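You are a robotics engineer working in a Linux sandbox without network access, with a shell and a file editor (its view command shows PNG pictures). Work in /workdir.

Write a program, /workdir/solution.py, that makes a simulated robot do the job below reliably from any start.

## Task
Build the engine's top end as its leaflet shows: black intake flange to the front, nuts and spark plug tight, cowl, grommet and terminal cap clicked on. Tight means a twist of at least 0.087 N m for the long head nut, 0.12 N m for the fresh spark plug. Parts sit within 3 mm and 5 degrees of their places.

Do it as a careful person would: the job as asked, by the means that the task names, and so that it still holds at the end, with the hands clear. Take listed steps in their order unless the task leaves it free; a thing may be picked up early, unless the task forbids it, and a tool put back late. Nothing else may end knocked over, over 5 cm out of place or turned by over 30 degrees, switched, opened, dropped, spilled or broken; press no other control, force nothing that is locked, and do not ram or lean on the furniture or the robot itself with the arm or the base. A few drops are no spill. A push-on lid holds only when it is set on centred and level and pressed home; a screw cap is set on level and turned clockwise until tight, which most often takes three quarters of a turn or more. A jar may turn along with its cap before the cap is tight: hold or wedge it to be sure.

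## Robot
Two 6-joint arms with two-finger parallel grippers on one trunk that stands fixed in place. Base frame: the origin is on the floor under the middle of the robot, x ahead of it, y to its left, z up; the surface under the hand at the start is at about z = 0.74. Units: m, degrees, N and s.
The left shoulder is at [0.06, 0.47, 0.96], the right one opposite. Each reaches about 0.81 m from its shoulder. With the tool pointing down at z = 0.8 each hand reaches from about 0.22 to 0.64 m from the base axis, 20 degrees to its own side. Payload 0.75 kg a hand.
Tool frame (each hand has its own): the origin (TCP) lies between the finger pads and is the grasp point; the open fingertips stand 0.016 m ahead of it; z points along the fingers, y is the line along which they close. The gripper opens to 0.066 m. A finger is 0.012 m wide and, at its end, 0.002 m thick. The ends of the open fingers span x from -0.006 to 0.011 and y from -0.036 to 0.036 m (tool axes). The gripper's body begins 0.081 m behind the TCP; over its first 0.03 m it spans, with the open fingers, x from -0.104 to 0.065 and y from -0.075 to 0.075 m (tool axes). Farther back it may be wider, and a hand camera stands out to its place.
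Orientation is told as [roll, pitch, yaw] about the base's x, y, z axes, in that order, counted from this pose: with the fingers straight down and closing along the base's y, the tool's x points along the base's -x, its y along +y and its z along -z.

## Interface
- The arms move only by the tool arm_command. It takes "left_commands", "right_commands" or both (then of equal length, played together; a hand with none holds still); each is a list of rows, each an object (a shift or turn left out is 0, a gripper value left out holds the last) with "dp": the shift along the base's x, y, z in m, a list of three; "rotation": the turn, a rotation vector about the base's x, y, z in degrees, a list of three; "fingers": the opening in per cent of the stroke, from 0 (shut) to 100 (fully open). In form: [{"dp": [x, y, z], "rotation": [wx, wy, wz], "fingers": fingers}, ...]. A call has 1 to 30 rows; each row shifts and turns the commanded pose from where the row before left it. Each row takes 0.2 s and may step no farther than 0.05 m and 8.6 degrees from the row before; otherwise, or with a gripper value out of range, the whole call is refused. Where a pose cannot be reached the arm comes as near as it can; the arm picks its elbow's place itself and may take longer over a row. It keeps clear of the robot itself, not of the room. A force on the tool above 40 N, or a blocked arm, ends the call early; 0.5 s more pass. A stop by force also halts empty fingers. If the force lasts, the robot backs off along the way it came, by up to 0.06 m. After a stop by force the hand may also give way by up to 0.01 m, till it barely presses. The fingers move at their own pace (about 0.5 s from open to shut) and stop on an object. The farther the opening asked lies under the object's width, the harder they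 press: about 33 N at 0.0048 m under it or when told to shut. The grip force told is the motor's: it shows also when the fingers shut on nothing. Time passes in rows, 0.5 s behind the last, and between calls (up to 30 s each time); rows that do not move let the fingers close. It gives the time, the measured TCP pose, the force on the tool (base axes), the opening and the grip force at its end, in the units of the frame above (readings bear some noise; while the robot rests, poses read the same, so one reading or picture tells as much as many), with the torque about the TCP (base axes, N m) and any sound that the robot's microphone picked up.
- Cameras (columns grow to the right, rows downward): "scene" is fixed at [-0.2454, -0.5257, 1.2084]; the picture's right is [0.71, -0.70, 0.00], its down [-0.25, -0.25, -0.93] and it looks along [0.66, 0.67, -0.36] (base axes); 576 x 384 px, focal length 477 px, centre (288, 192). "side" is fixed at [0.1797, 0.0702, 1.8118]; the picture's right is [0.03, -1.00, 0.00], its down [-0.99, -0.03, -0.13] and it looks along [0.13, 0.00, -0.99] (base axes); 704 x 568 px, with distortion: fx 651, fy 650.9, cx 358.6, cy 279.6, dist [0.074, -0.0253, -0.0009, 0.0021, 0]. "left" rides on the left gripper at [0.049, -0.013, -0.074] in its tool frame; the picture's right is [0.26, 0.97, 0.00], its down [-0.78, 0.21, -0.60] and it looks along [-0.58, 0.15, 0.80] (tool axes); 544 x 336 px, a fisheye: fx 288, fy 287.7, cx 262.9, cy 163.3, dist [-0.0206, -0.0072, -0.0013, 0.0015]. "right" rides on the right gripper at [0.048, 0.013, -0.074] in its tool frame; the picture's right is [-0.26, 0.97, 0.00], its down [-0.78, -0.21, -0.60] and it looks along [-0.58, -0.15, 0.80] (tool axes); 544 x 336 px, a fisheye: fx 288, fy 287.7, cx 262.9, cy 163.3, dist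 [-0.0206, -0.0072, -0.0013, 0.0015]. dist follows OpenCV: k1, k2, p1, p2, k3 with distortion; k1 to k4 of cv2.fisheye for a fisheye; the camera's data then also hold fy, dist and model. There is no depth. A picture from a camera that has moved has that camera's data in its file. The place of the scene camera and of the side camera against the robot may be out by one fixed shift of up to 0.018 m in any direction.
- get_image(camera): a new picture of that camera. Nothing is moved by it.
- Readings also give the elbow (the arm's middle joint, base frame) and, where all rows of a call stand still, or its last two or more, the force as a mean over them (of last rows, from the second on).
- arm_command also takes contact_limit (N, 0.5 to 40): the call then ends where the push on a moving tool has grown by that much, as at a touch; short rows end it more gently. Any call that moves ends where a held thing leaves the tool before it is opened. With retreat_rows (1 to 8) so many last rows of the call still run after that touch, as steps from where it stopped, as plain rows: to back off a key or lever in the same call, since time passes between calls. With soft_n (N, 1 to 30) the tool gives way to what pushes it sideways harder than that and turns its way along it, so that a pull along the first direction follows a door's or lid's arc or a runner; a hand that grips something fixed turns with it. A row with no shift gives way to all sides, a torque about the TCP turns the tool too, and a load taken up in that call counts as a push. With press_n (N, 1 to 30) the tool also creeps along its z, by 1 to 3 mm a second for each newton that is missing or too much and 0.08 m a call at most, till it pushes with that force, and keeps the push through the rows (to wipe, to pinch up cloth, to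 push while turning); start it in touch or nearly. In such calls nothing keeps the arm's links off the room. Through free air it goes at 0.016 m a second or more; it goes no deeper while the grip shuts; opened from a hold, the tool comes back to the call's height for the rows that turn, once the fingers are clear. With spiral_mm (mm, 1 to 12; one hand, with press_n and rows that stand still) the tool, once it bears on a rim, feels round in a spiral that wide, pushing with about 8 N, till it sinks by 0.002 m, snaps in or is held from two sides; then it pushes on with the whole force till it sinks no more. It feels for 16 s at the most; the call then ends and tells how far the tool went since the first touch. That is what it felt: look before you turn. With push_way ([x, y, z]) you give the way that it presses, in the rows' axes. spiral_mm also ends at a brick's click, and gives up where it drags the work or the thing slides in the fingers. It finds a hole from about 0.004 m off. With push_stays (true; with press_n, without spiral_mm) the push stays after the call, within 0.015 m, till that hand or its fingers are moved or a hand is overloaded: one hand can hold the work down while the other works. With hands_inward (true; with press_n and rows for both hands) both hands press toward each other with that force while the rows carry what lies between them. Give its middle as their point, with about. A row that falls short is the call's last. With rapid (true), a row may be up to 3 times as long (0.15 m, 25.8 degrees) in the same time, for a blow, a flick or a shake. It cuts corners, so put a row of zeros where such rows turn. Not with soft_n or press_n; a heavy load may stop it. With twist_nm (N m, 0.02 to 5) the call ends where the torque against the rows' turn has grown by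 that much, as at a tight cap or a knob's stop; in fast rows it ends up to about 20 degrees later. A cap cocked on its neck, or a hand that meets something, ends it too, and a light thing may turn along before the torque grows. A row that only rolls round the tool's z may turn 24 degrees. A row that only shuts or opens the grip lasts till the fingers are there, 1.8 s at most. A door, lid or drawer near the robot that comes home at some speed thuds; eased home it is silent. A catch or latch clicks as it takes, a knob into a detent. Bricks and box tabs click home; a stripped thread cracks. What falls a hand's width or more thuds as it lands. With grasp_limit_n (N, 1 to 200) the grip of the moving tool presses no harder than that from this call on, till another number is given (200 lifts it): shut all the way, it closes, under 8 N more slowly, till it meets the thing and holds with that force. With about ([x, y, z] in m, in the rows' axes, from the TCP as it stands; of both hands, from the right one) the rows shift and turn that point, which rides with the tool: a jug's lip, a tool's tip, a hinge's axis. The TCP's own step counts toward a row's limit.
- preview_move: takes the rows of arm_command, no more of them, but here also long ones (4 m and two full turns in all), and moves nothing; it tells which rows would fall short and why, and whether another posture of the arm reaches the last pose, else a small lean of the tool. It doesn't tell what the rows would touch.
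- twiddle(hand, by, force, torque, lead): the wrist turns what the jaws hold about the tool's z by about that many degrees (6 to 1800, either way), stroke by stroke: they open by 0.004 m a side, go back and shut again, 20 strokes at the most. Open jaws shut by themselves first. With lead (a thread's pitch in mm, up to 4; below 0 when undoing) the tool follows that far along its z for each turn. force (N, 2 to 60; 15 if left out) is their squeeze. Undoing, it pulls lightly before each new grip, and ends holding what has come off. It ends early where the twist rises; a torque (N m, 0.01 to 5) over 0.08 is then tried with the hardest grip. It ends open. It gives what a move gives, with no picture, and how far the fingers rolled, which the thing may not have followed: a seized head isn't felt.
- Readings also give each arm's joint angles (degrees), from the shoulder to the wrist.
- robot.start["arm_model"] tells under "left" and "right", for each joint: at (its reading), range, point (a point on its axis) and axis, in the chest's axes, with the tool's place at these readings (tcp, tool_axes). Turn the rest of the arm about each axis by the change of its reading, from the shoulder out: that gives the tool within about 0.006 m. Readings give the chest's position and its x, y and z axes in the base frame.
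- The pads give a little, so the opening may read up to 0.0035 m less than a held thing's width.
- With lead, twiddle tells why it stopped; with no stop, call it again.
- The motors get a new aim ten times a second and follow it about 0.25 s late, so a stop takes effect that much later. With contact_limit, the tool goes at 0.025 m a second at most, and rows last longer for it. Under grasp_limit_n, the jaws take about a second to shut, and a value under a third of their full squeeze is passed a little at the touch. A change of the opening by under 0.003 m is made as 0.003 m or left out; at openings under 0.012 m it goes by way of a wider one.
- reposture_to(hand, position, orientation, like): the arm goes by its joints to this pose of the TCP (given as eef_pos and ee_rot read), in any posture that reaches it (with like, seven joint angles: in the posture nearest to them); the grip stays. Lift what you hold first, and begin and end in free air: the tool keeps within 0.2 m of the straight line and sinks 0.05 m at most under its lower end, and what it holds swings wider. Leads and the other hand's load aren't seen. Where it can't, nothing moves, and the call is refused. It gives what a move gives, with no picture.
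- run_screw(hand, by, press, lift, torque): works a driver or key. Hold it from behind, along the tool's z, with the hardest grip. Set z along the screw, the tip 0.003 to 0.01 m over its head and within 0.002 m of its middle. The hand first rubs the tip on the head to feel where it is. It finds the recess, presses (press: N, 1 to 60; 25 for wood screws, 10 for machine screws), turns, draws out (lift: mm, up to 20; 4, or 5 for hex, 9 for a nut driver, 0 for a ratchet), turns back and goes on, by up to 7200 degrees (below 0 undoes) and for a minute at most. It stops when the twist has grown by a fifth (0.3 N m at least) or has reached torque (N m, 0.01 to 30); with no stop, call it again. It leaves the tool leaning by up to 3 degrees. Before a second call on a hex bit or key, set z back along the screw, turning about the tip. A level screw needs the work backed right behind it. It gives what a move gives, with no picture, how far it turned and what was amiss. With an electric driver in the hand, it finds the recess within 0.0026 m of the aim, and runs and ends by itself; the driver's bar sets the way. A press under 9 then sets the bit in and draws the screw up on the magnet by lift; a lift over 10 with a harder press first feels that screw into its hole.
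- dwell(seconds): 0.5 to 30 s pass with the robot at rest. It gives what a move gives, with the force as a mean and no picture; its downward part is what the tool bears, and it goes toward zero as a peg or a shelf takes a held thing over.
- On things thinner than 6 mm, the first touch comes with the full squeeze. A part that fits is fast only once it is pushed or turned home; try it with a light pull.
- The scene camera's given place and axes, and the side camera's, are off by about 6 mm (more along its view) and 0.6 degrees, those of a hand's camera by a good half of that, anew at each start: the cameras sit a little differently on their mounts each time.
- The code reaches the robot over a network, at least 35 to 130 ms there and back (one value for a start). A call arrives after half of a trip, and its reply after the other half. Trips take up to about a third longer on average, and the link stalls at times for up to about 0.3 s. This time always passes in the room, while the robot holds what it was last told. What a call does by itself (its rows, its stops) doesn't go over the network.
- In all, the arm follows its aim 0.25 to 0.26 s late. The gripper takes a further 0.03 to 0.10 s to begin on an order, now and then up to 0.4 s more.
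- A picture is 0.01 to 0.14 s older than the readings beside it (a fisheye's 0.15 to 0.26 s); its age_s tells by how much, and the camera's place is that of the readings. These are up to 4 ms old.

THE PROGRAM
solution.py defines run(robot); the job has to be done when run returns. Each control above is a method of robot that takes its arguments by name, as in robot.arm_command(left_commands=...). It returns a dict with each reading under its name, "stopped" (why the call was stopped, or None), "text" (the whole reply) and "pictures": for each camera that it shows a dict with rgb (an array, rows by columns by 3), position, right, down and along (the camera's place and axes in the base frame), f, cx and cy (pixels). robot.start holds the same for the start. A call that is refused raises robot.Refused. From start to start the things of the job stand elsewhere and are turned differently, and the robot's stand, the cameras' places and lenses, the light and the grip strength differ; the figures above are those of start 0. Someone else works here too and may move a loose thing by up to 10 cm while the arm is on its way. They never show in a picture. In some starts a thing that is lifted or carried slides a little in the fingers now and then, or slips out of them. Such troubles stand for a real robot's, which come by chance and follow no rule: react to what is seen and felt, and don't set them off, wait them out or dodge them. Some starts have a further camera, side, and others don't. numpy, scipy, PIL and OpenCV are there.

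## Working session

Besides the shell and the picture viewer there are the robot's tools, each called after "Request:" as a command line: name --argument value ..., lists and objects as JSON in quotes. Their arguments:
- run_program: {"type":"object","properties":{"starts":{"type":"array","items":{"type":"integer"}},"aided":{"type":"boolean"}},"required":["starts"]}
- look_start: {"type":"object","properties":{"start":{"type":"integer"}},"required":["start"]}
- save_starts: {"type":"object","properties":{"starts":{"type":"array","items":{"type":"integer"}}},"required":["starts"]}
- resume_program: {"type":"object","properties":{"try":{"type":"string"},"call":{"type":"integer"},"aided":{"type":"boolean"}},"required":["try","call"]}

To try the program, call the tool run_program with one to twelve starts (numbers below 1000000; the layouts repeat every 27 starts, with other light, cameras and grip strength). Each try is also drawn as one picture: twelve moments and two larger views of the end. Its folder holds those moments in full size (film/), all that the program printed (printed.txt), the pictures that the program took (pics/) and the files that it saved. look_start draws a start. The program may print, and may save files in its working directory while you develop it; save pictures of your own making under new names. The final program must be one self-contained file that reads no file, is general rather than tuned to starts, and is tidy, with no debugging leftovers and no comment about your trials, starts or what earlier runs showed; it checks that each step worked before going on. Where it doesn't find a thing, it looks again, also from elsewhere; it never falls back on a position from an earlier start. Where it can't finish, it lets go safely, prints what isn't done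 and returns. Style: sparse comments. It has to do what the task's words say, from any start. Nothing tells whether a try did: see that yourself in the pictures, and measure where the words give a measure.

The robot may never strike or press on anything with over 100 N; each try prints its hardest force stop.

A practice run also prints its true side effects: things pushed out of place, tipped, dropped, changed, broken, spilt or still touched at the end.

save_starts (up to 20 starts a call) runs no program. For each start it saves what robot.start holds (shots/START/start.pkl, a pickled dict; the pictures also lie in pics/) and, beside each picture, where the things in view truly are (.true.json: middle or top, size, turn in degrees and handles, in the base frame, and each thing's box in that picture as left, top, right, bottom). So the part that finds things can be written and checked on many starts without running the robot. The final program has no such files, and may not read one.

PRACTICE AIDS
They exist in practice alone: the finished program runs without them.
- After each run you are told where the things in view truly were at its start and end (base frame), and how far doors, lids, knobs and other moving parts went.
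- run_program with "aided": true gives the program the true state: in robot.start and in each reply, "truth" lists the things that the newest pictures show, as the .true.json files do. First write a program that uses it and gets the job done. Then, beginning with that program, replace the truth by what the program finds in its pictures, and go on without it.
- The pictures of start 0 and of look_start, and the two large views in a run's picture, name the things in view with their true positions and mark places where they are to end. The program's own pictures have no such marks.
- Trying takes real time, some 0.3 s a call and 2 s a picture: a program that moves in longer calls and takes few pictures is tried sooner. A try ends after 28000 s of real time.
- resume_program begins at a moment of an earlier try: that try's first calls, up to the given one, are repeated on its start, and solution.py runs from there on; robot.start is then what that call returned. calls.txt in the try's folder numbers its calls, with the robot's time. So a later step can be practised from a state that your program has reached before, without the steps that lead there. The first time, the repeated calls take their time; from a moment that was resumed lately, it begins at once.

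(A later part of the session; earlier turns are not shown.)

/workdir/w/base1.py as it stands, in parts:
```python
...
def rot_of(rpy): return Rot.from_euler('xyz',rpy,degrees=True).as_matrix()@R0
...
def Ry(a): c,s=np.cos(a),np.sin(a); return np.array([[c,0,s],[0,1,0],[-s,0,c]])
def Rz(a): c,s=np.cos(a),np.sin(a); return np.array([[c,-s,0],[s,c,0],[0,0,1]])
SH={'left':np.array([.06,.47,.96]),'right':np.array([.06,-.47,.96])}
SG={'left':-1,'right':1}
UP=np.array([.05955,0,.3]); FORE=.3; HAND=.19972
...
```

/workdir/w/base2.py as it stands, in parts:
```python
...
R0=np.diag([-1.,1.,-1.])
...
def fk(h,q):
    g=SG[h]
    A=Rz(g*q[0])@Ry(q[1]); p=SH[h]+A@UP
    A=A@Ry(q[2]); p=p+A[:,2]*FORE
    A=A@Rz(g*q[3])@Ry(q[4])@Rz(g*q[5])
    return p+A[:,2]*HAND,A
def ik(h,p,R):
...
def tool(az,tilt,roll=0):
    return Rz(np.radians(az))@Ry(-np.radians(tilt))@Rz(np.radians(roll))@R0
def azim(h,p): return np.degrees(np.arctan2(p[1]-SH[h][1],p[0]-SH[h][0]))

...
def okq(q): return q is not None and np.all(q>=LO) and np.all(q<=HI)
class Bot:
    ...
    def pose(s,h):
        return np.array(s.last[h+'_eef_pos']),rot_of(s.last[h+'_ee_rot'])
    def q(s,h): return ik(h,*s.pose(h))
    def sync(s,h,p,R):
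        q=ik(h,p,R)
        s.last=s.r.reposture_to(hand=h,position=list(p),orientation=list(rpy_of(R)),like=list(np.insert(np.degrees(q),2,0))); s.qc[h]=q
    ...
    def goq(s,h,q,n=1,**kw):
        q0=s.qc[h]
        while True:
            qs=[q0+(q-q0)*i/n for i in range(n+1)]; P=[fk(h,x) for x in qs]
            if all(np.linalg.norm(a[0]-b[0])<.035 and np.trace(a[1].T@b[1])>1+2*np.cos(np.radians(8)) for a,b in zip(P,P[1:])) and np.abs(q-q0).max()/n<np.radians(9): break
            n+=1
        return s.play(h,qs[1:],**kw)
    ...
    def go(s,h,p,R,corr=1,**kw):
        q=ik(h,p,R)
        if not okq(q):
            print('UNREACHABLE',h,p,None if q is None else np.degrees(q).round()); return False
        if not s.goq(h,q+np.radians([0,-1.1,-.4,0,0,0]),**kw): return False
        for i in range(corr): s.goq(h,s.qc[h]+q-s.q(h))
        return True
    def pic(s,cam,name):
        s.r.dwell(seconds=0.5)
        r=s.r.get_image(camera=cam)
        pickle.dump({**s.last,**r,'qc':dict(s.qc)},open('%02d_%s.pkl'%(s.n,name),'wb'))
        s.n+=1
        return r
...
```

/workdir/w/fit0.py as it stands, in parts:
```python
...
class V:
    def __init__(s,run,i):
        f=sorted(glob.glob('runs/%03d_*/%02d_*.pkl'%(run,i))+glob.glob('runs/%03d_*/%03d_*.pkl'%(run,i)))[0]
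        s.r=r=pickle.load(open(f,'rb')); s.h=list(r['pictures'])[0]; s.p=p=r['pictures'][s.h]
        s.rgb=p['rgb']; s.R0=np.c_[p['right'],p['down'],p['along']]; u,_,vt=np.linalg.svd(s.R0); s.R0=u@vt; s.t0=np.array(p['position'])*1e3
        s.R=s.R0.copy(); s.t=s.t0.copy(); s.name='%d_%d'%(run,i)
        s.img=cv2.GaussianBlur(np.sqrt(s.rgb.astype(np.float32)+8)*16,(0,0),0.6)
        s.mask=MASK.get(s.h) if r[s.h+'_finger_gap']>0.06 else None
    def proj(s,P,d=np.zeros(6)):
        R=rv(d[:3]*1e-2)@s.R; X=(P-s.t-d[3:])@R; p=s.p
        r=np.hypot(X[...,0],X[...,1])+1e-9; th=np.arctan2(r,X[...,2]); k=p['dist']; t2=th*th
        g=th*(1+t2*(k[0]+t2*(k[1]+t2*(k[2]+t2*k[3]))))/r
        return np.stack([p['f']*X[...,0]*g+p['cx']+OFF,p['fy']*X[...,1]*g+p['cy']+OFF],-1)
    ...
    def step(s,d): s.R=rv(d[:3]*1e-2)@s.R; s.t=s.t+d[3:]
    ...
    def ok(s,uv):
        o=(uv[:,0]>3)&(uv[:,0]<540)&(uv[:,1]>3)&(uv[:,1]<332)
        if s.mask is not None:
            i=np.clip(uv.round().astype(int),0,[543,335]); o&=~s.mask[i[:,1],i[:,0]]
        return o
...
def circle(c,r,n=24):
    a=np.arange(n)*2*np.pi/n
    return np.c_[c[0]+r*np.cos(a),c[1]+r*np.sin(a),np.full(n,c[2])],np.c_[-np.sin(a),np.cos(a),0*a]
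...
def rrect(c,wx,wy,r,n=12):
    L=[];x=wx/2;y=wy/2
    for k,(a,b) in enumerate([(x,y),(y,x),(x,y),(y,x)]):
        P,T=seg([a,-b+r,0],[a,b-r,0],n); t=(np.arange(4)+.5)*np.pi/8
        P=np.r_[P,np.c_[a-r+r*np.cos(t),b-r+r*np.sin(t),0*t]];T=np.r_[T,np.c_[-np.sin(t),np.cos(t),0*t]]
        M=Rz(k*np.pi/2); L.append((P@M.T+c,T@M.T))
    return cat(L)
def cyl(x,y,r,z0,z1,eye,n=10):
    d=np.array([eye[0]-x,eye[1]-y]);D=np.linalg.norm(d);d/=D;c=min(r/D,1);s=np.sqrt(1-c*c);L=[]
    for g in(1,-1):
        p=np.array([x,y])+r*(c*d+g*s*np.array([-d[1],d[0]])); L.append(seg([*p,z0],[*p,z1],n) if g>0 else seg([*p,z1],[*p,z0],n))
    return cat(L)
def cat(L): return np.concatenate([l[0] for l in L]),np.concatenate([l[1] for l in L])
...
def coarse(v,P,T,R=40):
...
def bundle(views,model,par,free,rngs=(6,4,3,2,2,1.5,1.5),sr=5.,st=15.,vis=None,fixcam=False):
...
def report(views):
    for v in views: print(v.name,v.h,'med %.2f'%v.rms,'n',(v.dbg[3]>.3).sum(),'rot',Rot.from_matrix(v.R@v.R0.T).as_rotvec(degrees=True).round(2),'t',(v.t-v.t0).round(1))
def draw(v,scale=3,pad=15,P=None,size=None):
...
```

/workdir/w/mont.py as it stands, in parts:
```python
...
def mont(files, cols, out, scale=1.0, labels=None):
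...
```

```bash
cd /workdir && cat > w/t3.py <<'EOF'
import sys; sys.path.insert(0,'w')
from fit0 import *; from mont import mont
S=np.array([[1,1],[1,-1],[-1,1],[-1,-1]])*20.
C=np.array([450,30,0.])
def hitcyl(P,eye,x,y,r,z0,z1):
    d=eye-P; p=P[:,:2]-[x,y]; a=(d[:,:2]**2).sum(1); b=(p*d[:,:2]).sum(1); q=b*b-a*((p*p).sum(1)-r*r); s=np.sqrt(np.maximum(q,0))
    ta=(z0-P[:,2])/d[:,2]; tb=(z1-P[:,2])/d[:,2]
    return (q>0)&(np.maximum(np.maximum((-b-s)/a,np.minimum(ta,tb)),0)<np.minimum((-b+s)/a,np.maximum(ta,tb)))
def hitbox(P,eye,lo,hi):
    d=eye-P; a=(lo-P)/d; b=(hi-P)/d
    return np.maximum(np.minimum(a,b).max(1),0)<np.maximum(a,b).min(1)
def m(p,v):
    e=v.t-C; L=[]
    for x,y in S: L+=[cyl(x,y,p['rs'],p['zd']+2,p['zt']-14,e,8),circle([x,y,p['zt']],p['rt'],8),circle([x,y,p['zd']],p['rs'],8)]
    L+=[circle([0,0,p['zp']],p['rp2'],32),cyl(0,0,p['rp'],p['zd']+1,p['zp']-3,e,6),circle([0,0,p['zd']],p['rh'],32),rrect([0,0,p['zd']],p['dx'],p['dy'],6,8),rrect([p['px'],0,p['zpl']],p['pw'],p['ph'],1,16)]
    P,T=cat(L); return P+C,T
def vis(p,v,P):
    P=P-C;e=v.t-C
    h=hitcyl(P,e,0,0,p['rp']-1.3,p['zd']-5,p['zp']-1)|hitbox(P,e,np.array([-27,-28,744]),np.array([27,28,p['zd']-.5]))|hitbox(P,e,np.array([30,-42,744]),np.array([62,42,815]))|hitbox(P,e,np.array([-62,-22,760]),np.array([-27,22,800]))
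    for x,y in S: h|=hitcyl(P,e,x,y,p['rs']-.7,p['zd']-5,p['zt']-.5)
    return ~h
par=dict(rs=2.8,rt=2.5,zd=817,zt=891,zp=845,rp=16.5,rp2=16,rh=18,dx=56,dy=60,px=10,zpl=745,pw=110,ph=126)
vs=[V(6,i) for i in (0,1,2,3,4,12,13,14,15,16,17,18)]+[V(7,i) for i in (59,60,61,62,63,64,65,68)]
for v in vs:
    v.step(np.array([5,-2,-11,3,5,0.]) if v.h=='left' else np.array([0.5,4,-.5,10,-3,-5.]))
    P,T=m(par,v); k=vis(par,v,P)&v.ok(v.proj(P)); coarse(v,P[k],T[k])
bundle(vs,m,par,[],rngs=(8,6,5,4,4),vis=vis)
bundle(vs,m,par,['zp','zt','rs','zd'],rngs=(8,6,5,4,3),vis=vis)
bundle(vs,m,par,[k for k in par if k not in('zpl',)],vis=vis); report(vs)
pickle.dump((par,[(v.name,v.R,v.t) for v in vs]),open('w/eng.pkl','wb'))
mont([draw(vs[i],size=480) for i in (1,2,4,5,8,9,11,14)],4,'w/m.png')
EOF
python3 w/t3.py
```

```text
zp=848.08(0.16) zt=893.39(0.17) rs=2.53(0.01) zd=820.61(0.15)
rs=2.53(0.01) rt=2.76(0.01) zd=823.43(0.13) zt=897.10(0.15) zp=851.62(0.14) rp=16.60(0.02) rp2=16.74(0.02) rh=18.39(0.02) dx=56.36(0.05) dy=60.30(0.05) px=9.91(0.06) pw=111.44(0.13) ph=132.35(0.09)
6_0 right med 0.21 n 153 rot [ 0.76  2.22 -0.25] t [17.8 -7.4  2.1]
6_1 right med 0.17 n 217 rot [1.22 2.47 0.11] t [17.2 -7.   2.5]
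6_2 right med 0.22 n 214 rot [ 0.86  1.94 -0.68] t [17.6 -6.4  1.7]
6_3 right med 0.29 n 189 rot [-0.62  1.99 -1.48] t [20.  -7.4  4.6]
6_4 right med 0.28 n 189 rot [-0.66  1.75 -1.81] t [18.8 -7.9  4.4]
6_12 left med 0.20 n 229 rot [ 4.1  -2.16 -3.95] t [9.6 2.1 3. ]
6_13 left med 0.25 n 184 rot [ 4.23 -2.29 -4.15] t [8.7 2.4 2.2]
6_14 left med 0.45 n 165 rot [ 5.17 -1.78 -4.98] t [9.2 2.  4.4]
6_15 left med 0.19 n 204 rot [ 4.15 -2.25 -4.78] t [9.6 3.  2.5]
6_16 left med 0.32 n 192 rot [ 4.26 -2.11 -5.73] t [9.7 3.2 1.8]
6_17 left med 0.27 n 178 rot [ 3.92 -2.69 -5.78] t [ 6.3  2.6 -2.2]
6_18 left med 0.35 n 195 rot [ 3.4  -2.62 -6.  ] t [ 5.4  1.7 -3.3]
7_59 right med 0.20 n 220 rot [ 1.16  2.32 -0.04] t [16.6 -6.6  2.6]
7_60 right med 0.18 n 157 rot [ 0.37  2.3  -0.06] t [16.5 -3.3  1.6]
7_61 right med 0.19 n 253 rot [ 0.    2.08 -0.45] t [13.7 -3.5 -0.3]
7_62 right med 0.20 n 255 rot [-0.09  2.05 -0.56] t [13.7 -3.4 -0.3]
7_63 right med 0.24 n 236 rot [ 0.57  1.51 -0.46] t [14.  -9.   0.4]
7_64 right med 0.21 n 250 rot [ 0.02  1.81 -0.52] t [13.  -5.3 -0.8]
7_65 right med 0.15 n 21 rot [ 3.31  0.21 -1.34] t [ 12.3 -11.5  -6. ]
7_68 right med 0.17 n 197 rot [ 0.67  2.09 -0.54] t [17.8 -6.9  2.5]
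```

View /workdir/w/m.png

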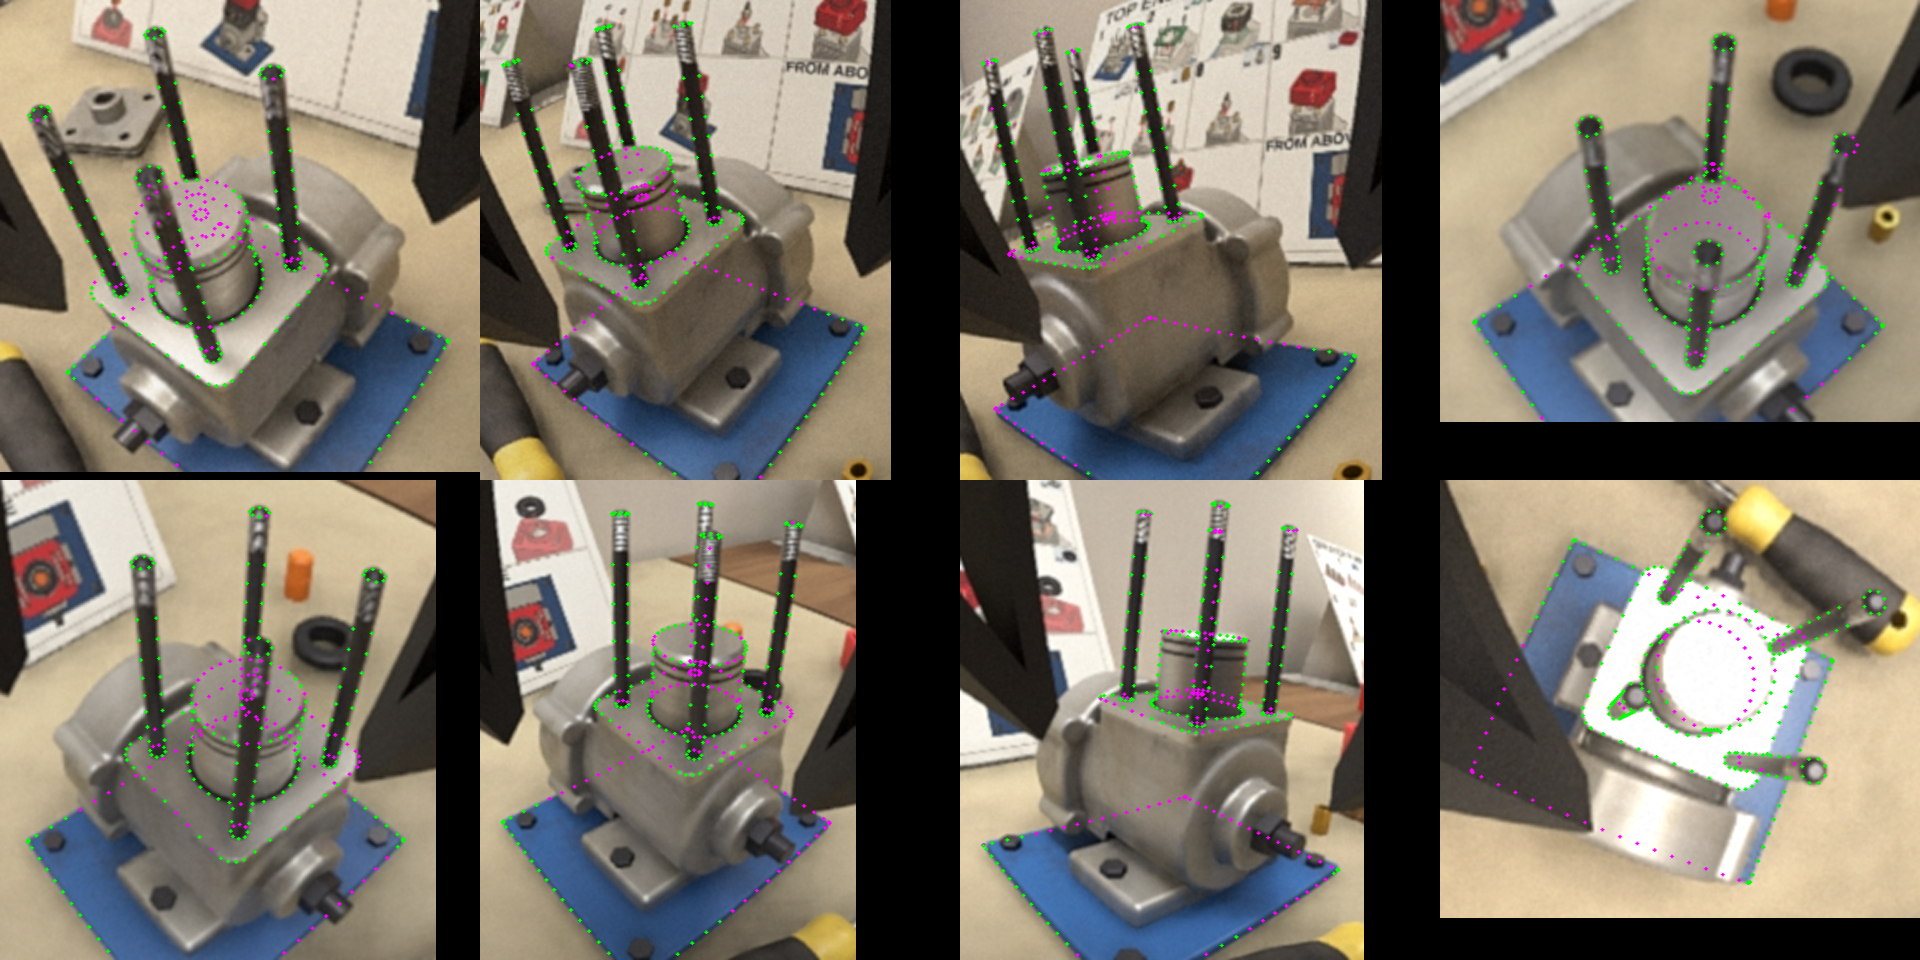

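```bash
cd /workdir && cat w/base2.py > solution.py; cat >> solution.py <<'EOF'
def run(robot):
    import json
    b=Bot(robot)
    T=robot.start['truth']; W=[t['centre'] for t in T if t['name']=='head washer']
    dx=round((np.median([w[0] for w in W])-.285)/.05)*.05
    dy=round((np.mean([w[1] for w in W])+.195)/.05)*.05
    E=np.array([0.44+dx,0.03+dy,0.897]); print(E); pickle.dump(E,open('E.pkl','wb'))
    b.sync('left',[0.3,0.4,1.0],tool(0,0)); b.sync('right',[0.3,-0.3,1.0],tool(30,0))
    rs=np.random.RandomState(1)
    for h in ('left','right'):
        k=0
        while k<32:
            tilt=rs.uniform(0,50); roll=rs.choice([0,0,1])*rs.uniform(-160,160); daz=rs.uniform(-50,50)
            R=tool(azim(h,E)+daz,tilt,roll); cam=np.array([.049,0,-.074]); al=R@[-.58,0,.81]
            if al[2]>-.35: continue
            p=E-[0,0,.05]-al*rs.uniform(.15,.3)-R@cam+rs.uniform(-.02,.02,3)
            q=ik(h,p,R)
            if not okq(q) or p[2]<.945 or p[0]>E[0]+.02 or (p+R@[-.11,0,-.1])[2]<.94: continue
            qs=np.linspace(b.qc[h],q,12)
            if min(min(fk(h,x)[0][2],(fk(h,x)[0]+fk(h,x)[1]@[-.11,0,-.1])[2]) for x in qs)<.935: continue
            b.go(h,p,R); b.pic(h,'eng'); k+=1
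        for j in (0,1,2,3,4,5):
            q0=b.qc[h].copy()
            for a in (3,0,-3,0):
                q=q0.copy(); q[j]+=np.radians(a*(.5 if j in(1,2) else 1))
                b.goq(h,q,3)
                if a==0: b.pic(h,'j%d'%j)
        b.go(h,[0.3,0.35*(1 if h=='left' else -1),1.05],tool(0,0))
EOF
```

```text
(no output)
```

Request:
run_program --starts '[0,5,26]' --aided true

```text
start 0: the program ran to its end; ended at 386 s after 358 calls; force stops 0; side effects: none; picture: runs/008_start0/film.png
truly, at the start (base frame, m): base gasket middle [0.305, 0.3, 0.756], turned -90.0 degrees; cylinder barrel middle [0.309, 0.404, 0.764], turned -166.0 degrees; copper head gasket middle [0.304, 0.21, 0.756], turned -88.0 degrees; cylinder head middle [0.531, 0.213, 0.754], turned 114.0 degrees; head washer middle [0.281, -0.141, 0.747], turned -85.0 degrees; head washer middle [0.285, -0.173, 0.756], turned -90.0 degrees; head washer middle [0.284, -0.205, 0.747], turned -88.0 degrees; head washer middle [0.285, -0.251, 0.751], turned -88.0 degrees; long head nut middle [0.427, -0.07, 0.748], turned -81.0 degrees; long head nut middle [0.264, -0.065, 0.748], turned -127.0 degrees; long head nut middle [0.351, -0.142, 0.748], turned -102.0 degrees; long head nut middle [0.319, -0.155, 0.748], turned -92.0 degrees; fresh spark plug middle [0.415, -0.12, 0.767], turned -90.0 degrees; red cowl middle [0.45, -0.223, 0.761], turned 48.0 degrees; cowl grommet middle [0.507, -0.106, 0.747], turned -97.0 degrees; terminal cap middle [0.56, -0.138, 0.756], turned -68.0 degrees
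truly, at the end (base frame, m): base gasket middle [0.305, 0.3, 0.756], turned -90.0 degrees; cylinder barrel middle [0.309, 0.404, 0.764], turned -166.0 degrees; copper head gasket middle [0.304, 0.21, 0.756], turned -88.0 degrees; cylinder head middle [0.531, 0.213, 0.754], turned 114.0 degrees; head washer middle [0.281, -0.141, 0.747], turned -85.0 degrees; head washer middle [0.285, -0.173, 0.756], turned -90.0 degrees; head washer middle [0.284, -0.205, 0.747], turned -88.0 degrees; head washer middle [0.285, -0.251, 0.751], turned -88.0 degrees; long head nut middle [0.427, -0.07, 0.748], turned -81.0 degrees; long head nut middle [0.264, -0.065, 0.748], turned -127.0 degrees; long head nut middle [0.351, -0.142, 0.748], turned -102.0 degrees; long head nut middle [0.319, -0.155, 0.748], turned -92.0 degrees; fresh spark plug middle [0.415, -0.12, 0.767], turned -90.0 degrees; red cowl middle [0.45, -0.223, 0.761], turned 48.0 degrees; cowl grommet middle [0.507, -0.106, 0.747], turned -97.0 degrees; terminal cap middle [0.56, -0.138, 0.756], turned -68.0 degrees
[0.44  0.03  0.897]

start 5: the program ran to its end; ended at 362 s after 358 calls; force stops 0; side effects: none; picture: runs/008_start5/film.png
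truly, at the start (base frame, m): base gasket middle [0.305, 0.25, 0.756], turned -90.0 degrees; cylinder barrel middle [0.423, 0.116, 0.764], turned 26.0 degrees; copper head gasket middle [0.305, 0.16, 0.756], turned -90.0 degrees; cylinder head middle [0.513, 0.237, 0.754], turned 164.0 degrees; head washer middle [0.285, -0.179, 0.756], turned -90.0 degrees; head washer middle [0.285, -0.223, 0.756], turned -90.0 degrees; head washer middle [0.285, -0.267, 0.756], turned -90.0 degrees; head washer middle [0.285, -0.311, 0.756], turned -90.0 degrees; long head nut middle [0.364, -0.19, 0.748], turned -111.0 degrees; long head nut middle [0.374, -0.107, 0.748], turned -95.0 degrees; long head nut middle [0.273, -0.135, 0.748], turned -74.0 degrees; long head nut middle [0.348, -0.254, 0.745], turned 90.0 degrees; fresh spark plug middle [0.415, -0.199, 0.749], turned 177.0 degrees; red cowl middle [0.435, -0.299, 0.761], turned -77.0 degrees; cowl grommet middle [0.548, -0.117, 0.747], turned -99.0 degrees; terminal cap middle [0.485, -0.201, 0.749], turned -111.0 degrees
truly, at the end (base frame, m): base gasket middle [0.305, 0.25, 0.756], turned -90.0 degrees; cylinder barrel middle [0.423, 0.116, 0.764], turned 26.0 degrees; copper head gasket middle [0.305, 0.16, 0.756], turned -90.0 degrees; cylinder head middle [0.513, 0.237, 0.754], turned 164.0 degrees; head washer middle [0.285, -0.179, 0.756], turned -90.0 degrees; head washer middle [0.285, -0.223, 0.756], turned -90.0 degrees; head washer middle [0.285, -0.267, 0.756], turned -90.0 degrees; head washer middle [0.285, -0.311, 0.756], turned -90.0 degrees; long head nut middle [0.364, -0.19, 0.748], turned -111.0 degrees; long head nut middle [0.374, -0.107, 0.748], turned -95.0 degrees; long head nut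 middle [0.273, -0.135, 0.748], turned -74.0 degrees; long head nut middle [0.348, -0.254, 0.745], turned 90.0 degrees; fresh spark plug middle [0.415, -0.199, 0.749], turned 177.0 degrees; red cowl middle [0.435, -0.299, 0.761], turned -77.0 degrees; cowl grommet middle [0.548, -0.117, 0.747], turned -99.0 degrees; terminal cap middle [0.485, -0.201, 0.749], turned -111.0 degrees
[ 0.44  -0.02   0.897]

start 26: the program ran to its end; ended at 373 s after 359 calls; force stops 0; side effects: none; picture: runs/008_start26/film.png
truly, at the start (base frame, m): base gasket middle [0.305, 0.35, 0.756], turned -90.0 degrees; cylinder barrel middle [0.43, 0.187, 0.764], turned 55.0 degrees; copper head gasket middle [0.305, 0.26, 0.756], turned -90.0 degrees; cylinder head middle [0.402, 0.383, 0.754], turned 115.0 degrees; head washer middle [0.285, -0.079, 0.756], turned -90.0 degrees; head washer middle [0.285, -0.123, 0.756], turned -90.0 degrees; head washer middle [0.281, -0.179, 0.747], turned -89.0 degrees; head washer middle [0.285, -0.211, 0.756], turned -90.0 degrees; long head nut middle [0.366, -0.082, 0.748], turned -99.0 degrees; long head nut middle [0.393, -0.017, 0.748], turned -67.0 degrees; long head nut middle [0.325, -0.152, 0.748], turned -84.0 degrees; long head nut middle [0.246, -0.205, 0.748], turned -106.0 degrees; fresh spark plug middle [0.415, -0.07, 0.767], turned -90.0 degrees; red cowl middle [0.423, -0.191, 0.761], turned -71.0 degrees; cowl grommet middle [0.579, -0.074, 0.747], turned -18.0 degrees; terminal cap middle [0.5, -0.131, 0.749], turned 76.0 degrees
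truly, at the end (base frame, m): base gasket middle [0.305, 0.35, 0.756], turned -90.0 degrees; cylinder barrel middle [0.43, 0.187, 0.764], turned 55.0 degrees; copper head gasket middle [0.305, 0.26, 0.756], turned -90.0 degrees; cylinder head middle [0.402, 0.383, 0.754], turned 115.0 degrees; head washer middle [0.285, -0.079, 0.756], turned -90.0 degrees; head washer middle [0.285, -0.123, 0.756], turned -90.0 degrees; head washer middle [0.281, -0.179, 0.747], turned -89.0 degrees; head washer middle [0.285, -0.211, 0.756], turned -90.0 degrees; long head nut middle [0.366, -0.082, 0.748], turned -99.0 degrees; long head nut middle [0.393, -0.017, 0.748], turned -67.0 degrees; long head nut middle [0.325, -0.152, 0.748], turned -84.0 degrees; long head nut middle [0.246, -0.205, 0.748], turned -106.0 degrees; fresh spark plug middle [0.415, -0.07, 0.767], turned -90.0 degrees; red cowl middle [0.423, -0.191, 0.761], turned -71.0 degrees; cowl grommet middle [0.579, -0.074, 0.747], turned -18.0 degrees; terminal cap middle [0.5, -0.131, 0.749], turned 76.0 degrees
[0.44  0.08  0.897]
```

```bash
cd /workdir; ls runs; cat runs/008*/printed.txt runs/009*/printed.txt runs/010*/printed.txt | cut -c1-200 | head -20
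```

```text
003_start5
004_start0
005_start0
006_start0
007_start0
008_start0
008_start26
008_start5
[0.44  0.03  0.897]
[0.44  0.08  0.897]
[ 0.44  -0.02   0.897]cat: 'runs/009*/printed.txt': No such file or directory
cat: 'runs/010*/printed.txt': No such file or directory
```

```bash
cd /workdir && sed -i "s|f=sorted(glob.glob('runs/%03d_\*/%02d_\*.pkl'%(run,i))+glob.glob('runs/%03d_\*/%03d_\*.pkl'%(run,i)))\[0\]|rn='%03d_*'%run if isinstance(run,int) else run; f=sorted(glob.glob('runs/%s/%02d_*.pkl'%(rn,i))+glob.glob('runs/%s/%03d_*.pkl'%(rn,i)))[0]; s.f=f|; s|s.name='%d_%d'%(run,i)|s.name='%s_%d'%(run,i)|" w/fit0.py && cat > w/t4.py <<'EOF'
import sys,io,contextlib; sys.path.insert(0,'w')
src=open('w/t3.py').read(); exec(src[:src.index('par=dict')])
par=dict(rs=2.5,rt=2.7,zd=822,zt=895.3,zp=850,rp=16.5,rp2=16.6,rh=18.3,dx=56,dy=60,px=10,zpl=744.5,pw=110.5,ph=131)
out={}
for st in (0,5,26):
  run='008_start%d'%st; C[:2]=pickle.load(open('runs/%s/E.pkl'%run,'rb'))[:2]*1e3
  for h,rg in (('left',range(44)),('right',range(44,88))):
    vs=[V(run,i) for i in rg]; good=[]
    def tryfit(v,inits):
        best=None
        for d in inits:
            v.R=v.R0.copy(); v.t=v.t0.copy(); v.step(d)
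            P,T=m(par,v); k=vis(par,v,P)&v.ok(v.proj(P)); coarse(v,P[k],T[k])
            with contextlib.redirect_stdout(io.StringIO()): bundle([v],m,par,[],rngs=(10,8,6,4,3,2,1.5),vis=vis)
            sc=((v.dbg[3]>.3)&(np.abs(v.dbg[2])<.6)).sum()/k.sum()
            if best is None or sc>best[0]: best=(sc,v.R,v.t)
            if sc>.66: break
        v.sc,v.R,v.t=best
    for v in vs:
        base=np.median(good,0) if good else np.zeros(6)
        tryfit(v,[base]+[base+np.r_[v.R0[:,2]*a,0,0,0] for a in (8,-8)])
        if v.sc>.6: good.append(np.r_[Rot.from_matrix(v.R@v.R0.T).as_rotvec()*100,v.t-v.t0])
    print(st,h,np.array([v.sc for v in vs]).round(2),np.median(good,0))
    out[st,h]=[(v.f,v.sc,v.R,v.t,v.R0,v.t0,v.r[h+'_eef_pos'],v.r[h+'_ee_rot'],v.r[h+'_joint angles'],v.r['qc'][h]) for v in vs]
pickle.dump(out,open('w/cal.pkl','wb'))
EOF
time python3 w/t4.py
```

```text
0 left [0.69 0.69 0.69 0.77 0.74 0.75 0.76 0.72 0.8  0.78 0.75 0.76 0.77 0.78 0.84 0.78 0.73 0.77 0.6  0.79 0.76 0.72 0.78 0.75 0.7  0.69 0.77 0.76 0.78 0.79 0.63 0.76 0.77 0.76 0.75 0.78 0.77 0.78 0.77
 0.75 0.76 0.78 0.77 0.78] [ 6.4   -4.137 -8.039  1.86   2.578 -0.175]
0 right [0.73 0.7  0.8  0.77 0.86 0.77 0.81 0.77 0.78 0.77 0.79 0.76 0.66 0.81 0.79 0.83 0.75 0.72 0.78 0.77 0.77 0.79 0.76 0.77 0.8  0.68 0.75 0.83 0.7  0.78 0.78 0.76 0.75 0.76 0.71 0.75 0.74 0.72 0.72
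 0.74 0.74 0.74 0.74 0.73] [ 3.535  3.915  0.684  6.599 -5.086 -2.001]
5 left [0.74 0.75 0.76 0.82 0.8  0.76 0.82 0.82 0.86 0.81 0.73 0.77 0.83 0.85 0.8  0.84 0.86 0.82 0.8  0.82 0.77 0.75 0.73 0.81 0.78 0.83 0.81 0.84 0.76 0.8  0.78 0.77 0.77 0.78 0.79 0.79 0.75 0.82 0.82
 0.77 0.8  0.78 0.8  0.76] [ 0.098  0.304 -0.364 -1.25   4.545  3.52 ]
5 right [0.81 0.79 0.79 0.79 0.79 0.82 0.8  0.74 0.76 0.75 0.74 0.78 0.63 0.76 0.74 0.81 0.67 0.73 0.76 0.75 0.79 0.74 0.78 0.77 0.7  0.78 0.75 0.72 0.78 0.77 0.75 0.66 0.72 0.68 0.7  0.65 0.68 0.64 0.66
 0.69 0.67 0.68 0.67 0.67] [ 4.9   -0.551 -3.619 -4.027  3.643 -0.365]
26 left [0.64 0.72 0.76 0.72 0.69 0.75 0.7  0.7  0.8  0.77 0.63 0.62 0.73 0.69 0.79 0.78 0.82 0.78 0.68 0.75 0.45 0.75 0.71 0.71 0.68 0.7  0.66 0.71 0.73 0.74 0.71 0.79 0.81 0.82 0.81 0.82 0.8  0.83 0.83
 0.83 0.82 0.81 0.82 0.83] [-6.506  9.329  7.326 -0.742  8.504  7.637]
26 right [0.82 0.82 0.71 0.84 0.82 0.81 0.76 0.83 0.81 0.81 0.76 0.83 0.8  0.83 0.82 0.81 0.81 0.8  0.78 0.82 0.7  0.82 0.69 0.69 0.81 0.76 0.83 0.8  0.83 0.74 0.82 0.84 0.81 0.83 0.82 0.83 0.81 0.82 0.83
 0.82 0.83 0.83 0.83 0.82] [-4.503 -4.569  5.025  3.973  1.684 -7.536]
real	0m14.010s
user	0m12.116s
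sys	0m0.500s
```

```bash
cd /workdir && cat > w/t5.py <<'EOF'
exec(open('w/base1.py').read().split('class Bot')[0])
from scipy.optimize import least_squares
np.set_printoptions(precision=2)
D=pickle.load(open('w/cal.pkl','rb'))
rv=lambda w:Rot.from_rotvec(w).as_matrix()
def frames(h,q):
    g=SG[h]; A=Rz(g*q[0]); o=[SH[h],SH[h]]; ax=[g*A[:,2],A[:,1]]
    A=A@Ry(q[1]); p=SH[h]+A@UP; o+=[p,p]; A=A@Ry(q[2]); ax+=[A[:,1],g*A[:,2]]; p=p+A[:,2]*FORE
    A=A@Rz(g*q[3]); o+=[p,p]; ax+=[A[:,1]]; A=A@Ry(q[4]); ax+=[g*A[:,2]]; A=A@Rz(g*q[5])
    return np.array(o),np.array(ax),A
def grav(h,q):
    o,ax,A=frames(h,q)
    M=[(1,.8,o[1]*.3+o[2]*.7),(2,.75,o[2]*.45+o[4]*.55),(5,.75,o[4]+A@[-.01,0,.11])]
    return np.array([sum(m*9.81*np.cross(c-o[j],[0,0,-1])@ax[j] for k,m,c in M if k>=j) for j in range(6)])
def run(key,use,verbose=False):
    h=key[1]; L=[d for d in D[key] if d[1]>.62]
    Q=[ik(h,d[6],rot_of(d[7])) for d in L]; G=[grav(h,q) for q in Q]
    mounts=[(fk(h,q)[1].T@d[4],fk(h,q)[1].T@(d[5]-fk(h,q)[0]*1e3)) for q,d in zip(Q,L)]
    Rm=Rot.from_matrix([m[0] for m in mounts]).mean().as_matrix(); tm=np.mean([m[1] for m in mounts],0)
    names=dict(off=6,mount=6,base=6,flex=6,scale=6,sign=6,sin=12,link=3,lag=6)
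    def un(x):
        o={};i=0
        for k,n in names.items():
            o[k]=x[i:i+n] if k in use else np.zeros(n); i+=n*(k in use)
        return o
    def res(x,split=False):
        o=un(x); r=[]
        for q,g,d in zip(Q,G,L):
            qq=q+np.radians(o['off']+o['flex']*g+o['scale']*q+o['sign']*np.tanh(g/.05)+o['sin'][:6]*np.sin(q)+o['sin'][6:]*np.cos(q)+o['lag']*np.degrees(d[9]-q))
            p,R=fk(h,qq); oo,ax,A=frames(h,qq); p=p*1e3+o['link'][0]*(oo[2]-oo[1])/.3+o['link'][1]*(oo[4]-oo[2])/.3
            B=rv(np.radians(o['base'][:3])); p=B@(p-SH[h]*1e3)+SH[h]*1e3+o['base'][3:]; R=B@R
            Rc=R@rv(np.radians(o['mount'][:3]))@Rm; tc=p+R@(tm+o['mount'][3:])
            # error expressed at a point 150 mm ahead of the camera
            r.append(np.r_[Rot.from_matrix(d[2]@Rc.T).as_rotvec(degrees=True)*4,(d[3]+150*d[2][:,2])-(tc+150*Rc[:,2])])
        r=np.array(r)
        return r if split else np.r_[r.ravel(),x*.1]
    s=least_squares(res,np.zeros(sum(names[k] for k in use)),loss='soft_l1'); r=res(s.x,True)
    print(key,use,'rot',r[:,:3].std(0)/4,'pos',r[:,3:].std(0))
    if verbose: print('   ',{k:v for k,v in un(s.x).items() if k in use})
    return r
if __name__=='__main__':
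  for key in D:
    run(key,['off','mount'],True)
    run(key,['off','mount','base','flex'],True)
    run(key,['off','mount','base','flex','scale','sign'],True)
EOF
time python3 w/t5.py
```

```text
(0, 'left') ['off', 'mount'] rot [0.1  0.14 0.16] pos [0.47 0.65 0.8 ]
    {'off': array([ 1.09,  1.08, -1.23, -3.75,  1.42, -1.94]), 'mount': array([-0.18, -0.09,  0.86,  3.23,  0.4 , -2.31])}
(0, 'left') ['off', 'mount', 'base', 'flex'] rot [0.1  0.14 0.14] pos [0.45 0.54 0.36]
    {'off': array([ 0.54,  0.09, -0.07, -3.82,  1.7 , -2.01]), 'mount': array([-0.21, -0.2 ,  0.78,  4.26,  0.34, -4.15]), 'base': array([ 0.09,  0.19, -0.54,  3.22, -4.38, -4.68]), 'flex': array([-0.  , -0.01, -0.12,  0.44, -0.19,  5.69])}
(0, 'left') ['off', 'mount', 'base', 'flex', 'scale', 'sign'] rot [0.1  0.13 0.13] pos [0.42 0.51 0.35]
    {'off': array([ 0.67,  1.32, -0.43, -3.83,  1.24, -1.99]), 'mount': array([-0.22, -0.19,  0.76,  4.56,  0.28, -4.97]), 'base': array([ 0.09,  0.22, -0.67,  2.88, -3.66, -2.35]), 'flex': array([ 0.  , -0.44,  0.21,  0.51, -0.12,  0.09]), 'scale': array([-0.28,  1.85, -0.19,  0.37,  0.06,  0.11]), 'sign': array([-0.  ,  1.32, -0.43,  0.01, -0.07, -0.13])}
(0, 'right') ['off', 'mount'] rot [0.19 0.16 0.15] pos [0.45 0.5  0.71]
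    {'off': array([-1.3 ,  0.11, -0.14,  3.05,  0.87, -2.57]), 'mount': array([-0.17, -0.67,  0.56,  0.09, -3.86,  1.57])}
(0, 'right') ['off', 'mount', 'base', 'flex'] rot [0.15 0.11 0.11] pos [0.4  0.4  0.61]
    {'off': array([-0.54,  1.63,  0.2 ,  2.9 ,  1.35, -2.2 ]), 'mount': array([-0.09, -0.52,  0.48, -0.41, -3.42, -0.6 ]), 'base': array([ 1.25, -0.82, -0.54,  1.31, -0.98, -5.59]), 'flex': array([ 0.  , -0.03, -0.21,  0.51, -0.33,  3.77])}
(0, 'right') ['off', 'mount', 'base', 'flex', 'scale', 'sign'] rot [0.14 0.11 0.11] pos [0.35 0.41 0.61]
    {'off': array([-0.37,  1.98, -0.88,  2.89,  1.15, -2.25]), 'mount': array([-0.09, -0.46,  0.51,  0.15, -3.35, -1.68]), 'base': array([ 1.42, -0.93, -0.37,  0.87, -1.18, -4.53]), 'flex': array([ 0.  , -0.37,  0.42,  0.54, -0.65,  0.34]), 'scale': array([-0.39,  1.32, -0.24, -0.14, -0.13,  0.  ]), 'sign': array([-0.  ,  1.98, -0.88, -0.04,  0.14,  0.15])}
(5, 'left') ['off', 'mount'] rot [0.14 0.14 0.12] pos [0.44 0.33 0.67]
    {'off': array([-0.21,  0.15,  0.01,  0.27,  0.06, -1.3 ]), 'mount': array([ 0.03, -0.22, -0.83,  3.08,  1.77, -5.47])}
(5, 'left') ['off', 'mount', 'base', 'flex'] rot [0.12 0.12 0.1 ] pos [0.41 0.3  0.59]
    {'off': array([-0.16,  1.46,  0.16,  0.37,  0.22, -1.41]), 'mount': array([ 0.04,  0.08, -0.81,  2.65,  1.99, -6.42]), 'base': array([-1.57, -1.29,  0.16,  0.52, -1.81, -5.  ]), 'flex': array([0.  , 0.01, 0.02, 0.75, 0.09, 4.24])}
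(5, 'left') ['off', 'mount', 'base', 'flex', 'scale', 'sign'] rot [0.12 0.13 0.1 ] pos [0.37 0.29 0.56]
    {'off': array([-0.19,  1.73, -0.35,  0.37, -0.16, -1.41]), 'mount': array([ 0.04,  0.09, -0.81,  2.5 ,  2.03, -5.45]), 'base': array([-1.86, -1.51,  0.18,  0.74, -2.05, -3.32]), 'flex': array([-0.  , -0.33,  0.41,  1.1 ,  0.1 ,  1.11]), 'scale': array([ 0.07,  1.48, -0.15,  0.26, -0.04,  0.09]), 'sign': array([ 0.  ,  1.73, -0.35,  0.04,  0.21, -0.07])}
(5, 'right') ['off', 'mount'] rot [0.21 0.17 0.16] pos [0.58 1.02 1.12]
    {'off': array([ 0.4 , -1.15,  1.24,  0.48, -2.54,  1.75]), 'mount': array([ 0.04, -0.27,  0.9 ,  1.01,  1.28,  3.87])}
(5, 'right') ['off', 'mount', 'base', 'flex'] rot [0.1  0.12 0.11] pos [0.4  0.48 0.86]
    {'off': array([-0.17, -0.64,  0.35,  0.58, -1.97,  1.05]), 'mount': array([ 0.19, -0.45,  0.79,  1.36,  0.66,  0.79]), 'base': array([-0.09,  0.38, -0.17, -7.95,  1.38, -4.28]), 'flex': array([-0.  ,  0.01, -0.18, -0.5 , -0.1 ,  0.16])}
(5, 'right') ['off', 'mount', 'base', 'flex', 'scale', 'sign'] rot [0.1  0.13 0.1 ] pos [0.35 0.44 0.88]
    {'off': array([-0.11,  0.68,  0.05,  0.56, -1.64,  0.99]), 'mount': array([ 0.2 , -0.39,  0.83,  1.69,  0.63,  0.24]), 'base': array([ 0.17,  0.2 , -0.11, -7.67,  2.11, -3.43]), 'flex': array([-0.  , -0.31,  0.16, -0.09, -0.4 ,  0.34]), 'scale': array([-0.18,  1.15, -0.43,  0.15, -0.3 ,  0.05]), 'sign': array([-0.  ,  0.68,  0.05, -0.03, -0.26, -0.27])}
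(26, 'left') ['off', 'mount'] rot [0.31 0.23 0.14] pos [0.71 0.61 0.41]
    {'off': array([-2.99,  0.05, -0.6 ,  6.89,  2.25, -0.31]), 'mount': array([-0.34, -0.22, -0.37,  3.76, -0.16, -3.91])}
(26, 'left') ['off', 'mount', 'base', 'flex'] rot [0.33 0.2  0.13] pos [0.54 0.63 0.45]
    {'off': array([-1.22,  2.26, -1.77,  6.85,  2.28,  0.38]), 'mount': array([-0.37,  0.08, -0.27,  2.88, -0.91, -4.02]), 'base': array([-1.75, -1.85,  1.22,  3.3 ,  3.55, -2.49]), 'flex': array([0.  , 0.  , 0.32, 1.77, 0.15, 5.88])}
(26, 'left') ['off', 'mount', 'base', 'flex', 'scale', 'sign'] rot [0.33 0.2  0.12] pos [0.44 0.62 0.36]
    {'off': array([-1.03,  3.17, -1.19,  6.88,  1.99,  0.25]), 'mount': array([-0.37,  0.09, -0.39,  3.81, -0.83, -6.8 ]), 'base': array([-1.56, -1.68,  1.03,  3.75,  2.86, -3.08]), 'flex': array([-0.  , -0.85,  0.81,  0.87,  0.14,  1.92]), 'scale': array([-0.45,  4.2 , -0.56, -0.17, -0.18, -0.  ]), 'sign': array([ 0.  ,  3.17, -1.19,  0.03,  0.15,  0.09])}
(26, 'right') ['off', 'mount'] rot [0.16 0.11 0.09] pos [0.54 0.58 0.9 ]
    {'off': array([ 0.94,  0.73, -0.97, -3.29,  0.91, -1.27]), 'mount': array([-0.11, -0.07, -0.56, -1.34, -1.19,  6.47])}
(26, 'right') ['off', 'mount', 'base', 'flex'] rot [0.14 0.11 0.09] pos [0.47 0.54 0.7 ]
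    {'off': array([ 0.33,  0.25,  0.08, -3.37,  0.97, -1.66]), 'mount': array([-0.05, -0.12, -0.45, -0.6 , -1.59,  5.01]), 'base': array([ 0.17,  0.12,  0.33, -0.49,  5.16, -3.54]), 'flex': array([-0.  , -0.02, -0.08, -0.1 , -0.27, -0.81])}
(26, 'right') ['off', 'mount', 'base', 'flex', 'scale', 'sign'] rot [0.14 0.1  0.09] pos [0.39 0.51 0.69]
    {'off': array([ 0.58,  1.8 , -0.85, -3.4 ,  0.85, -1.68]), 'mount': array([-0.07, -0.06, -0.41, -0.01, -1.49,  3.68]), 'base': array([ 0.6 , -0.16,  0.58, -0.41,  5.23, -2.52]), 'flex': array([-0.  , -0.46,  0.59,  0.33, -0.31, -1.01]), 'scale': array([-0.52,  1.38, -0.47,  0.13, -0.11, -0.03]), 'sign': array([-0.  ,  1.79, -0.85,  0.01, -0.1 , -0.02])}
real	0m40.608s
user	0m47.849s
sys	0m0.125s
```

```bash
cd /workdir && cat > w/t6.py <<'EOF'
exec(open('w/t5.py').read().split("if __name__")[0])
for key in list(D)[:4]:
    r=run(key,['off','mount','base','flex'])
    print(np.c_[r[-12:,:3]/4,r[-12:,3:]].T)
    r=run(key,['off','mount','base','flex','lag'],True)
EOF
time python3 w/t6.py
```

```text
(0, 'left') ['off', 'mount', 'base', 'flex'] rot [0.1  0.14 0.14] pos [0.45 0.54 0.36]
[[-0.08 -0.03 -0.07 -0.01 -0.1   0.01 -0.06 -0.12 -0.09  0.07 -0.07 -0.08]
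 [-0.13  0.07 -0.07 -0.    0.04 -0.03  0.03  0.13  0.02  0.05 -0.11  0.01]
 [ 0.   -0.03 -0.08 -0.01 -0.05 -0.05 -0.09 -0.1  -0.05 -0.14 -0.19 -0.07]
 [-0.01  0.08  0.02 -0.16  0.44  0.04 -0.28 -0.77 -0.11  0.24 -0.26 -0.18]
 [ 0.02  0.32  0.07  0.47 -0.27  0.14  0.49 -0.08 -0.    0.09  0.36 -0.04]
 [-0.17  0.05 -0.12 -0.46  0.33  0.08 -0.31  0.08  0.11 -0.04  0.21 -0.04]]
(0, 'left') ['off', 'mount', 'base', 'flex', 'lag'] rot [0.1  0.13 0.13] pos [0.41 0.52 0.38]
    {'off': array([ 0.52,  0.32, -0.06, -3.8 ,  1.63, -2.03]), 'mount': array([-0.19, -0.19,  0.8 ,  4.15,  0.36, -3.66]), 'base': array([-0.01,  0.08, -0.52,  3.  , -4.36, -3.74]), 'flex': array([-0.  , -0.02, -0.1 ,  0.73, -0.27,  5.4 ]), 'lag': array([0.13, 0.03, 0.05, 0.25, 0.08, 0.2 ])}
(0, 'right') ['off', 'mount', 'base', 'flex'] rot [0.15 0.11 0.11] pos [0.4  0.4  0.61]
[[ 0.07 -0.09 -0.09  0.1   0.31 -0.05 -0.19  0.09  0.06  0.14 -0.15  0.02]
 [ 0.    0.03  0.02  0.11 -0.17  0.11 -0.2   0.06 -0.12  0.01  0.19  0.06]
 [ 0.01  0.12  0.06  0.14 -0.02  0.21  0.16  0.02  0.06  0.08  0.3   0.1 ]
 [-0.27  0.32  0.1   0.19  0.51  0.32  0.77 -0.02  0.28  0.49 -0.12 -0.  ]
 [ 0.03  0.4   0.07 -0.   -0.2   0.23 -0.75  0.02  0.48  0.13 -0.15  0.14]
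 [-0.08  0.09  0.1   0.03  0.96 -0.06 -0.2   0.22  0.04  0.01 -0.16  0.03]]
(0, 'right') ['off', 'mount', 'base', 'flex', 'lag'] rot [0.14 0.11 0.1 ] pos [0.4  0.4  0.52]
    {'off': array([-0.55,  1.88,  0.2 ,  2.93,  1.32, -2.21]), 'mount': array([-0.1 , -0.51,  0.46, -0.53, -3.44, -0.23]), 'base': array([ 1.36, -0.94, -0.55,  1.23, -0.97, -5.19]), 'flex': array([-0.  , -0.04, -0.19,  0.78, -0.22,  4.29]), 'lag': array([0.1 , 0.04, 0.06, 0.14, 0.14, 0.09])}
(5, 'left') ['off', 'mount', 'base', 'flex'] rot [0.12 0.12 0.1 ] pos [0.41 0.3  0.59]
[[-0.05  0.    0.04 -0.04 -0.01 -0.04  0.26 -0.11 -0.01  0.11  0.05 -0.02]
 [-0.05 -0.03  0.01 -0.08 -0.11 -0.04 -0.14  0.15  0.06 -0.   -0.08  0.13]
 [ 0.08  0.05 -0.01  0.04  0.01 -0.    0.09  0.1   0.02  0.03 -0.13  0.07]
 [-0.37 -0.02 -0.18 -0.2   0.42 -0.02  0.67 -0.84 -0.02 -0.29  0.17 -0.01]
 [ 0.01 -0.23 -0.15 -0.15 -0.13  0.09  0.95 -0.59  0.06  0.51 -0.06  0.2 ]
 [-0.42 -0.25 -0.03 -0.12  0.28  0.19 -0.14 -0.46 -0.12 -0.29 -0.    0.32]]
(5, 'left') ['off', 'mount', 'base', 'flex', 'lag'] rot [0.11 0.12 0.1 ] pos [0.37 0.27 0.53]
    {'off': array([-0.15,  1.97, -0.04,  0.32,  0.14, -1.37]), 'mount': array([ 0.04,  0.08, -0.79,  2.45,  1.98, -5.79]), 'base': array([-1.77, -1.42,  0.15,  0.14, -1.42, -3.57]), 'flex': array([ 0.  , -0.01,  0.09,  1.15, -0.03,  4.45]), 'lag': array([0.08, 0.04, 0.06, 0.25, 0.1 , 0.19])}
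(5, 'right') ['off', 'mount', 'base', 'flex'] rot [0.1  0.12 0.11] pos [0.4  0.48 0.86]
[[-0.05  0.   -0.08  0.08 -0.02  0.   -0.12  0.03 -0.02 -0.05 -0.04 -0.08]
 [ 0.09  0.12  0.06  0.01 -0.04  0.06 -0.    0.04  0.07  0.02  0.09  0.07]
 [-0.02 -0.08 -0.05  0.01  0.06 -0.01  0.14 -0.1   0.03  0.01  0.03 -0.  ]
 [-0.14  0.04 -0.02 -0.22  0.2  -0.38 -0.48 -0.28  0.14 -0.2  -0.07  0.19]
 [-0.82 -0.38 -0.08 -0.59 -0.35 -0.31 -0.65 -0.06 -0.03 -0.27 -0.06  0.07]
 [ 0.38  0.47  0.64  0.29  0.55 -0.34  0.04  0.12  0.63  0.1   0.43  0.05]]
(5, 'right') ['off', 'mount', 'base', 'flex', 'lag'] rot [0.09 0.12 0.1 ] pos [0.41 0.48 0.78]
    {'off': array([-0.18, -0.59,  0.67,  0.59, -1.96,  1.05]), 'mount': array([ 0.2 , -0.46,  0.78,  1.28,  0.66,  1.03]), 'base': array([-0.06,  0.35, -0.18, -7.89,  1.46, -4.33]), 'flex': array([-0.  ,  0.01, -0.25, -0.24, -0.04,  0.74]), 'lag': array([0.12, 0.05, 0.05, 0.2 , 0.07, 0.18])}
real	0m17.740s
user	0m17.566s
sys	0m0.093s
```

```bash
cd /workdir && cat w/base2.py > solution.py; cat >> solution.py <<'EOF'
def run(robot):
    b=Bot(robot)
    b.sync('left',[0.3,0.4,1.0],tool(0,0)); b.sync('right',[0.3,-0.3,1.0],tool(30,0))
    rs=np.random.RandomState(2); log=[]
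    for h in ('left','right'):
        g=1 if h=='left' else -1; k=0
        while k<8:
            D=rs.uniform(.3,.72); az=np.radians(-g*rs.uniform(25,50))
            p=SH[h]+[D*np.cos(az),D*np.sin(az),rs.uniform(-.0,.02)]
            R=tool(np.degrees(az)+rs.uniform(-40,40),rs.uniform(0,50),rs.choice([0,0,1])*rs.uniform(-100,100)); q=ik(h,p,R)
            if not okq(q) or q[2]<np.radians(36) or q[4]<np.radians(18) or p[0]>.53: continue
            b.go(h,p,R); k+=1; q0=b.qc[h].copy()
            for s in (1,-1):
                sg=s*np.array([1,-1,1,1,1,1.])
                b.goq(h,q0-sg*np.radians(1.0),2)
                x=b.qc[h].copy()
                for a in (2.5,.3,.3,.2,.1,.1,.1):
                    x=x+sg*np.radians(a); b.goq(h,x,3 if a>1 else 1); log.append((h,k,sg,a,x,b.q(h),b.last[h+'_force'],b.last[h+'_torque'],b.last[h+'_joint angles']))
            b.goq(h,q0,2)
        b.go(h,[0.3,0.35*g,1.05],tool(0,0))
    pickle.dump(log,open('log.pkl','wb'))
EOF
```

```text
(no output)
```

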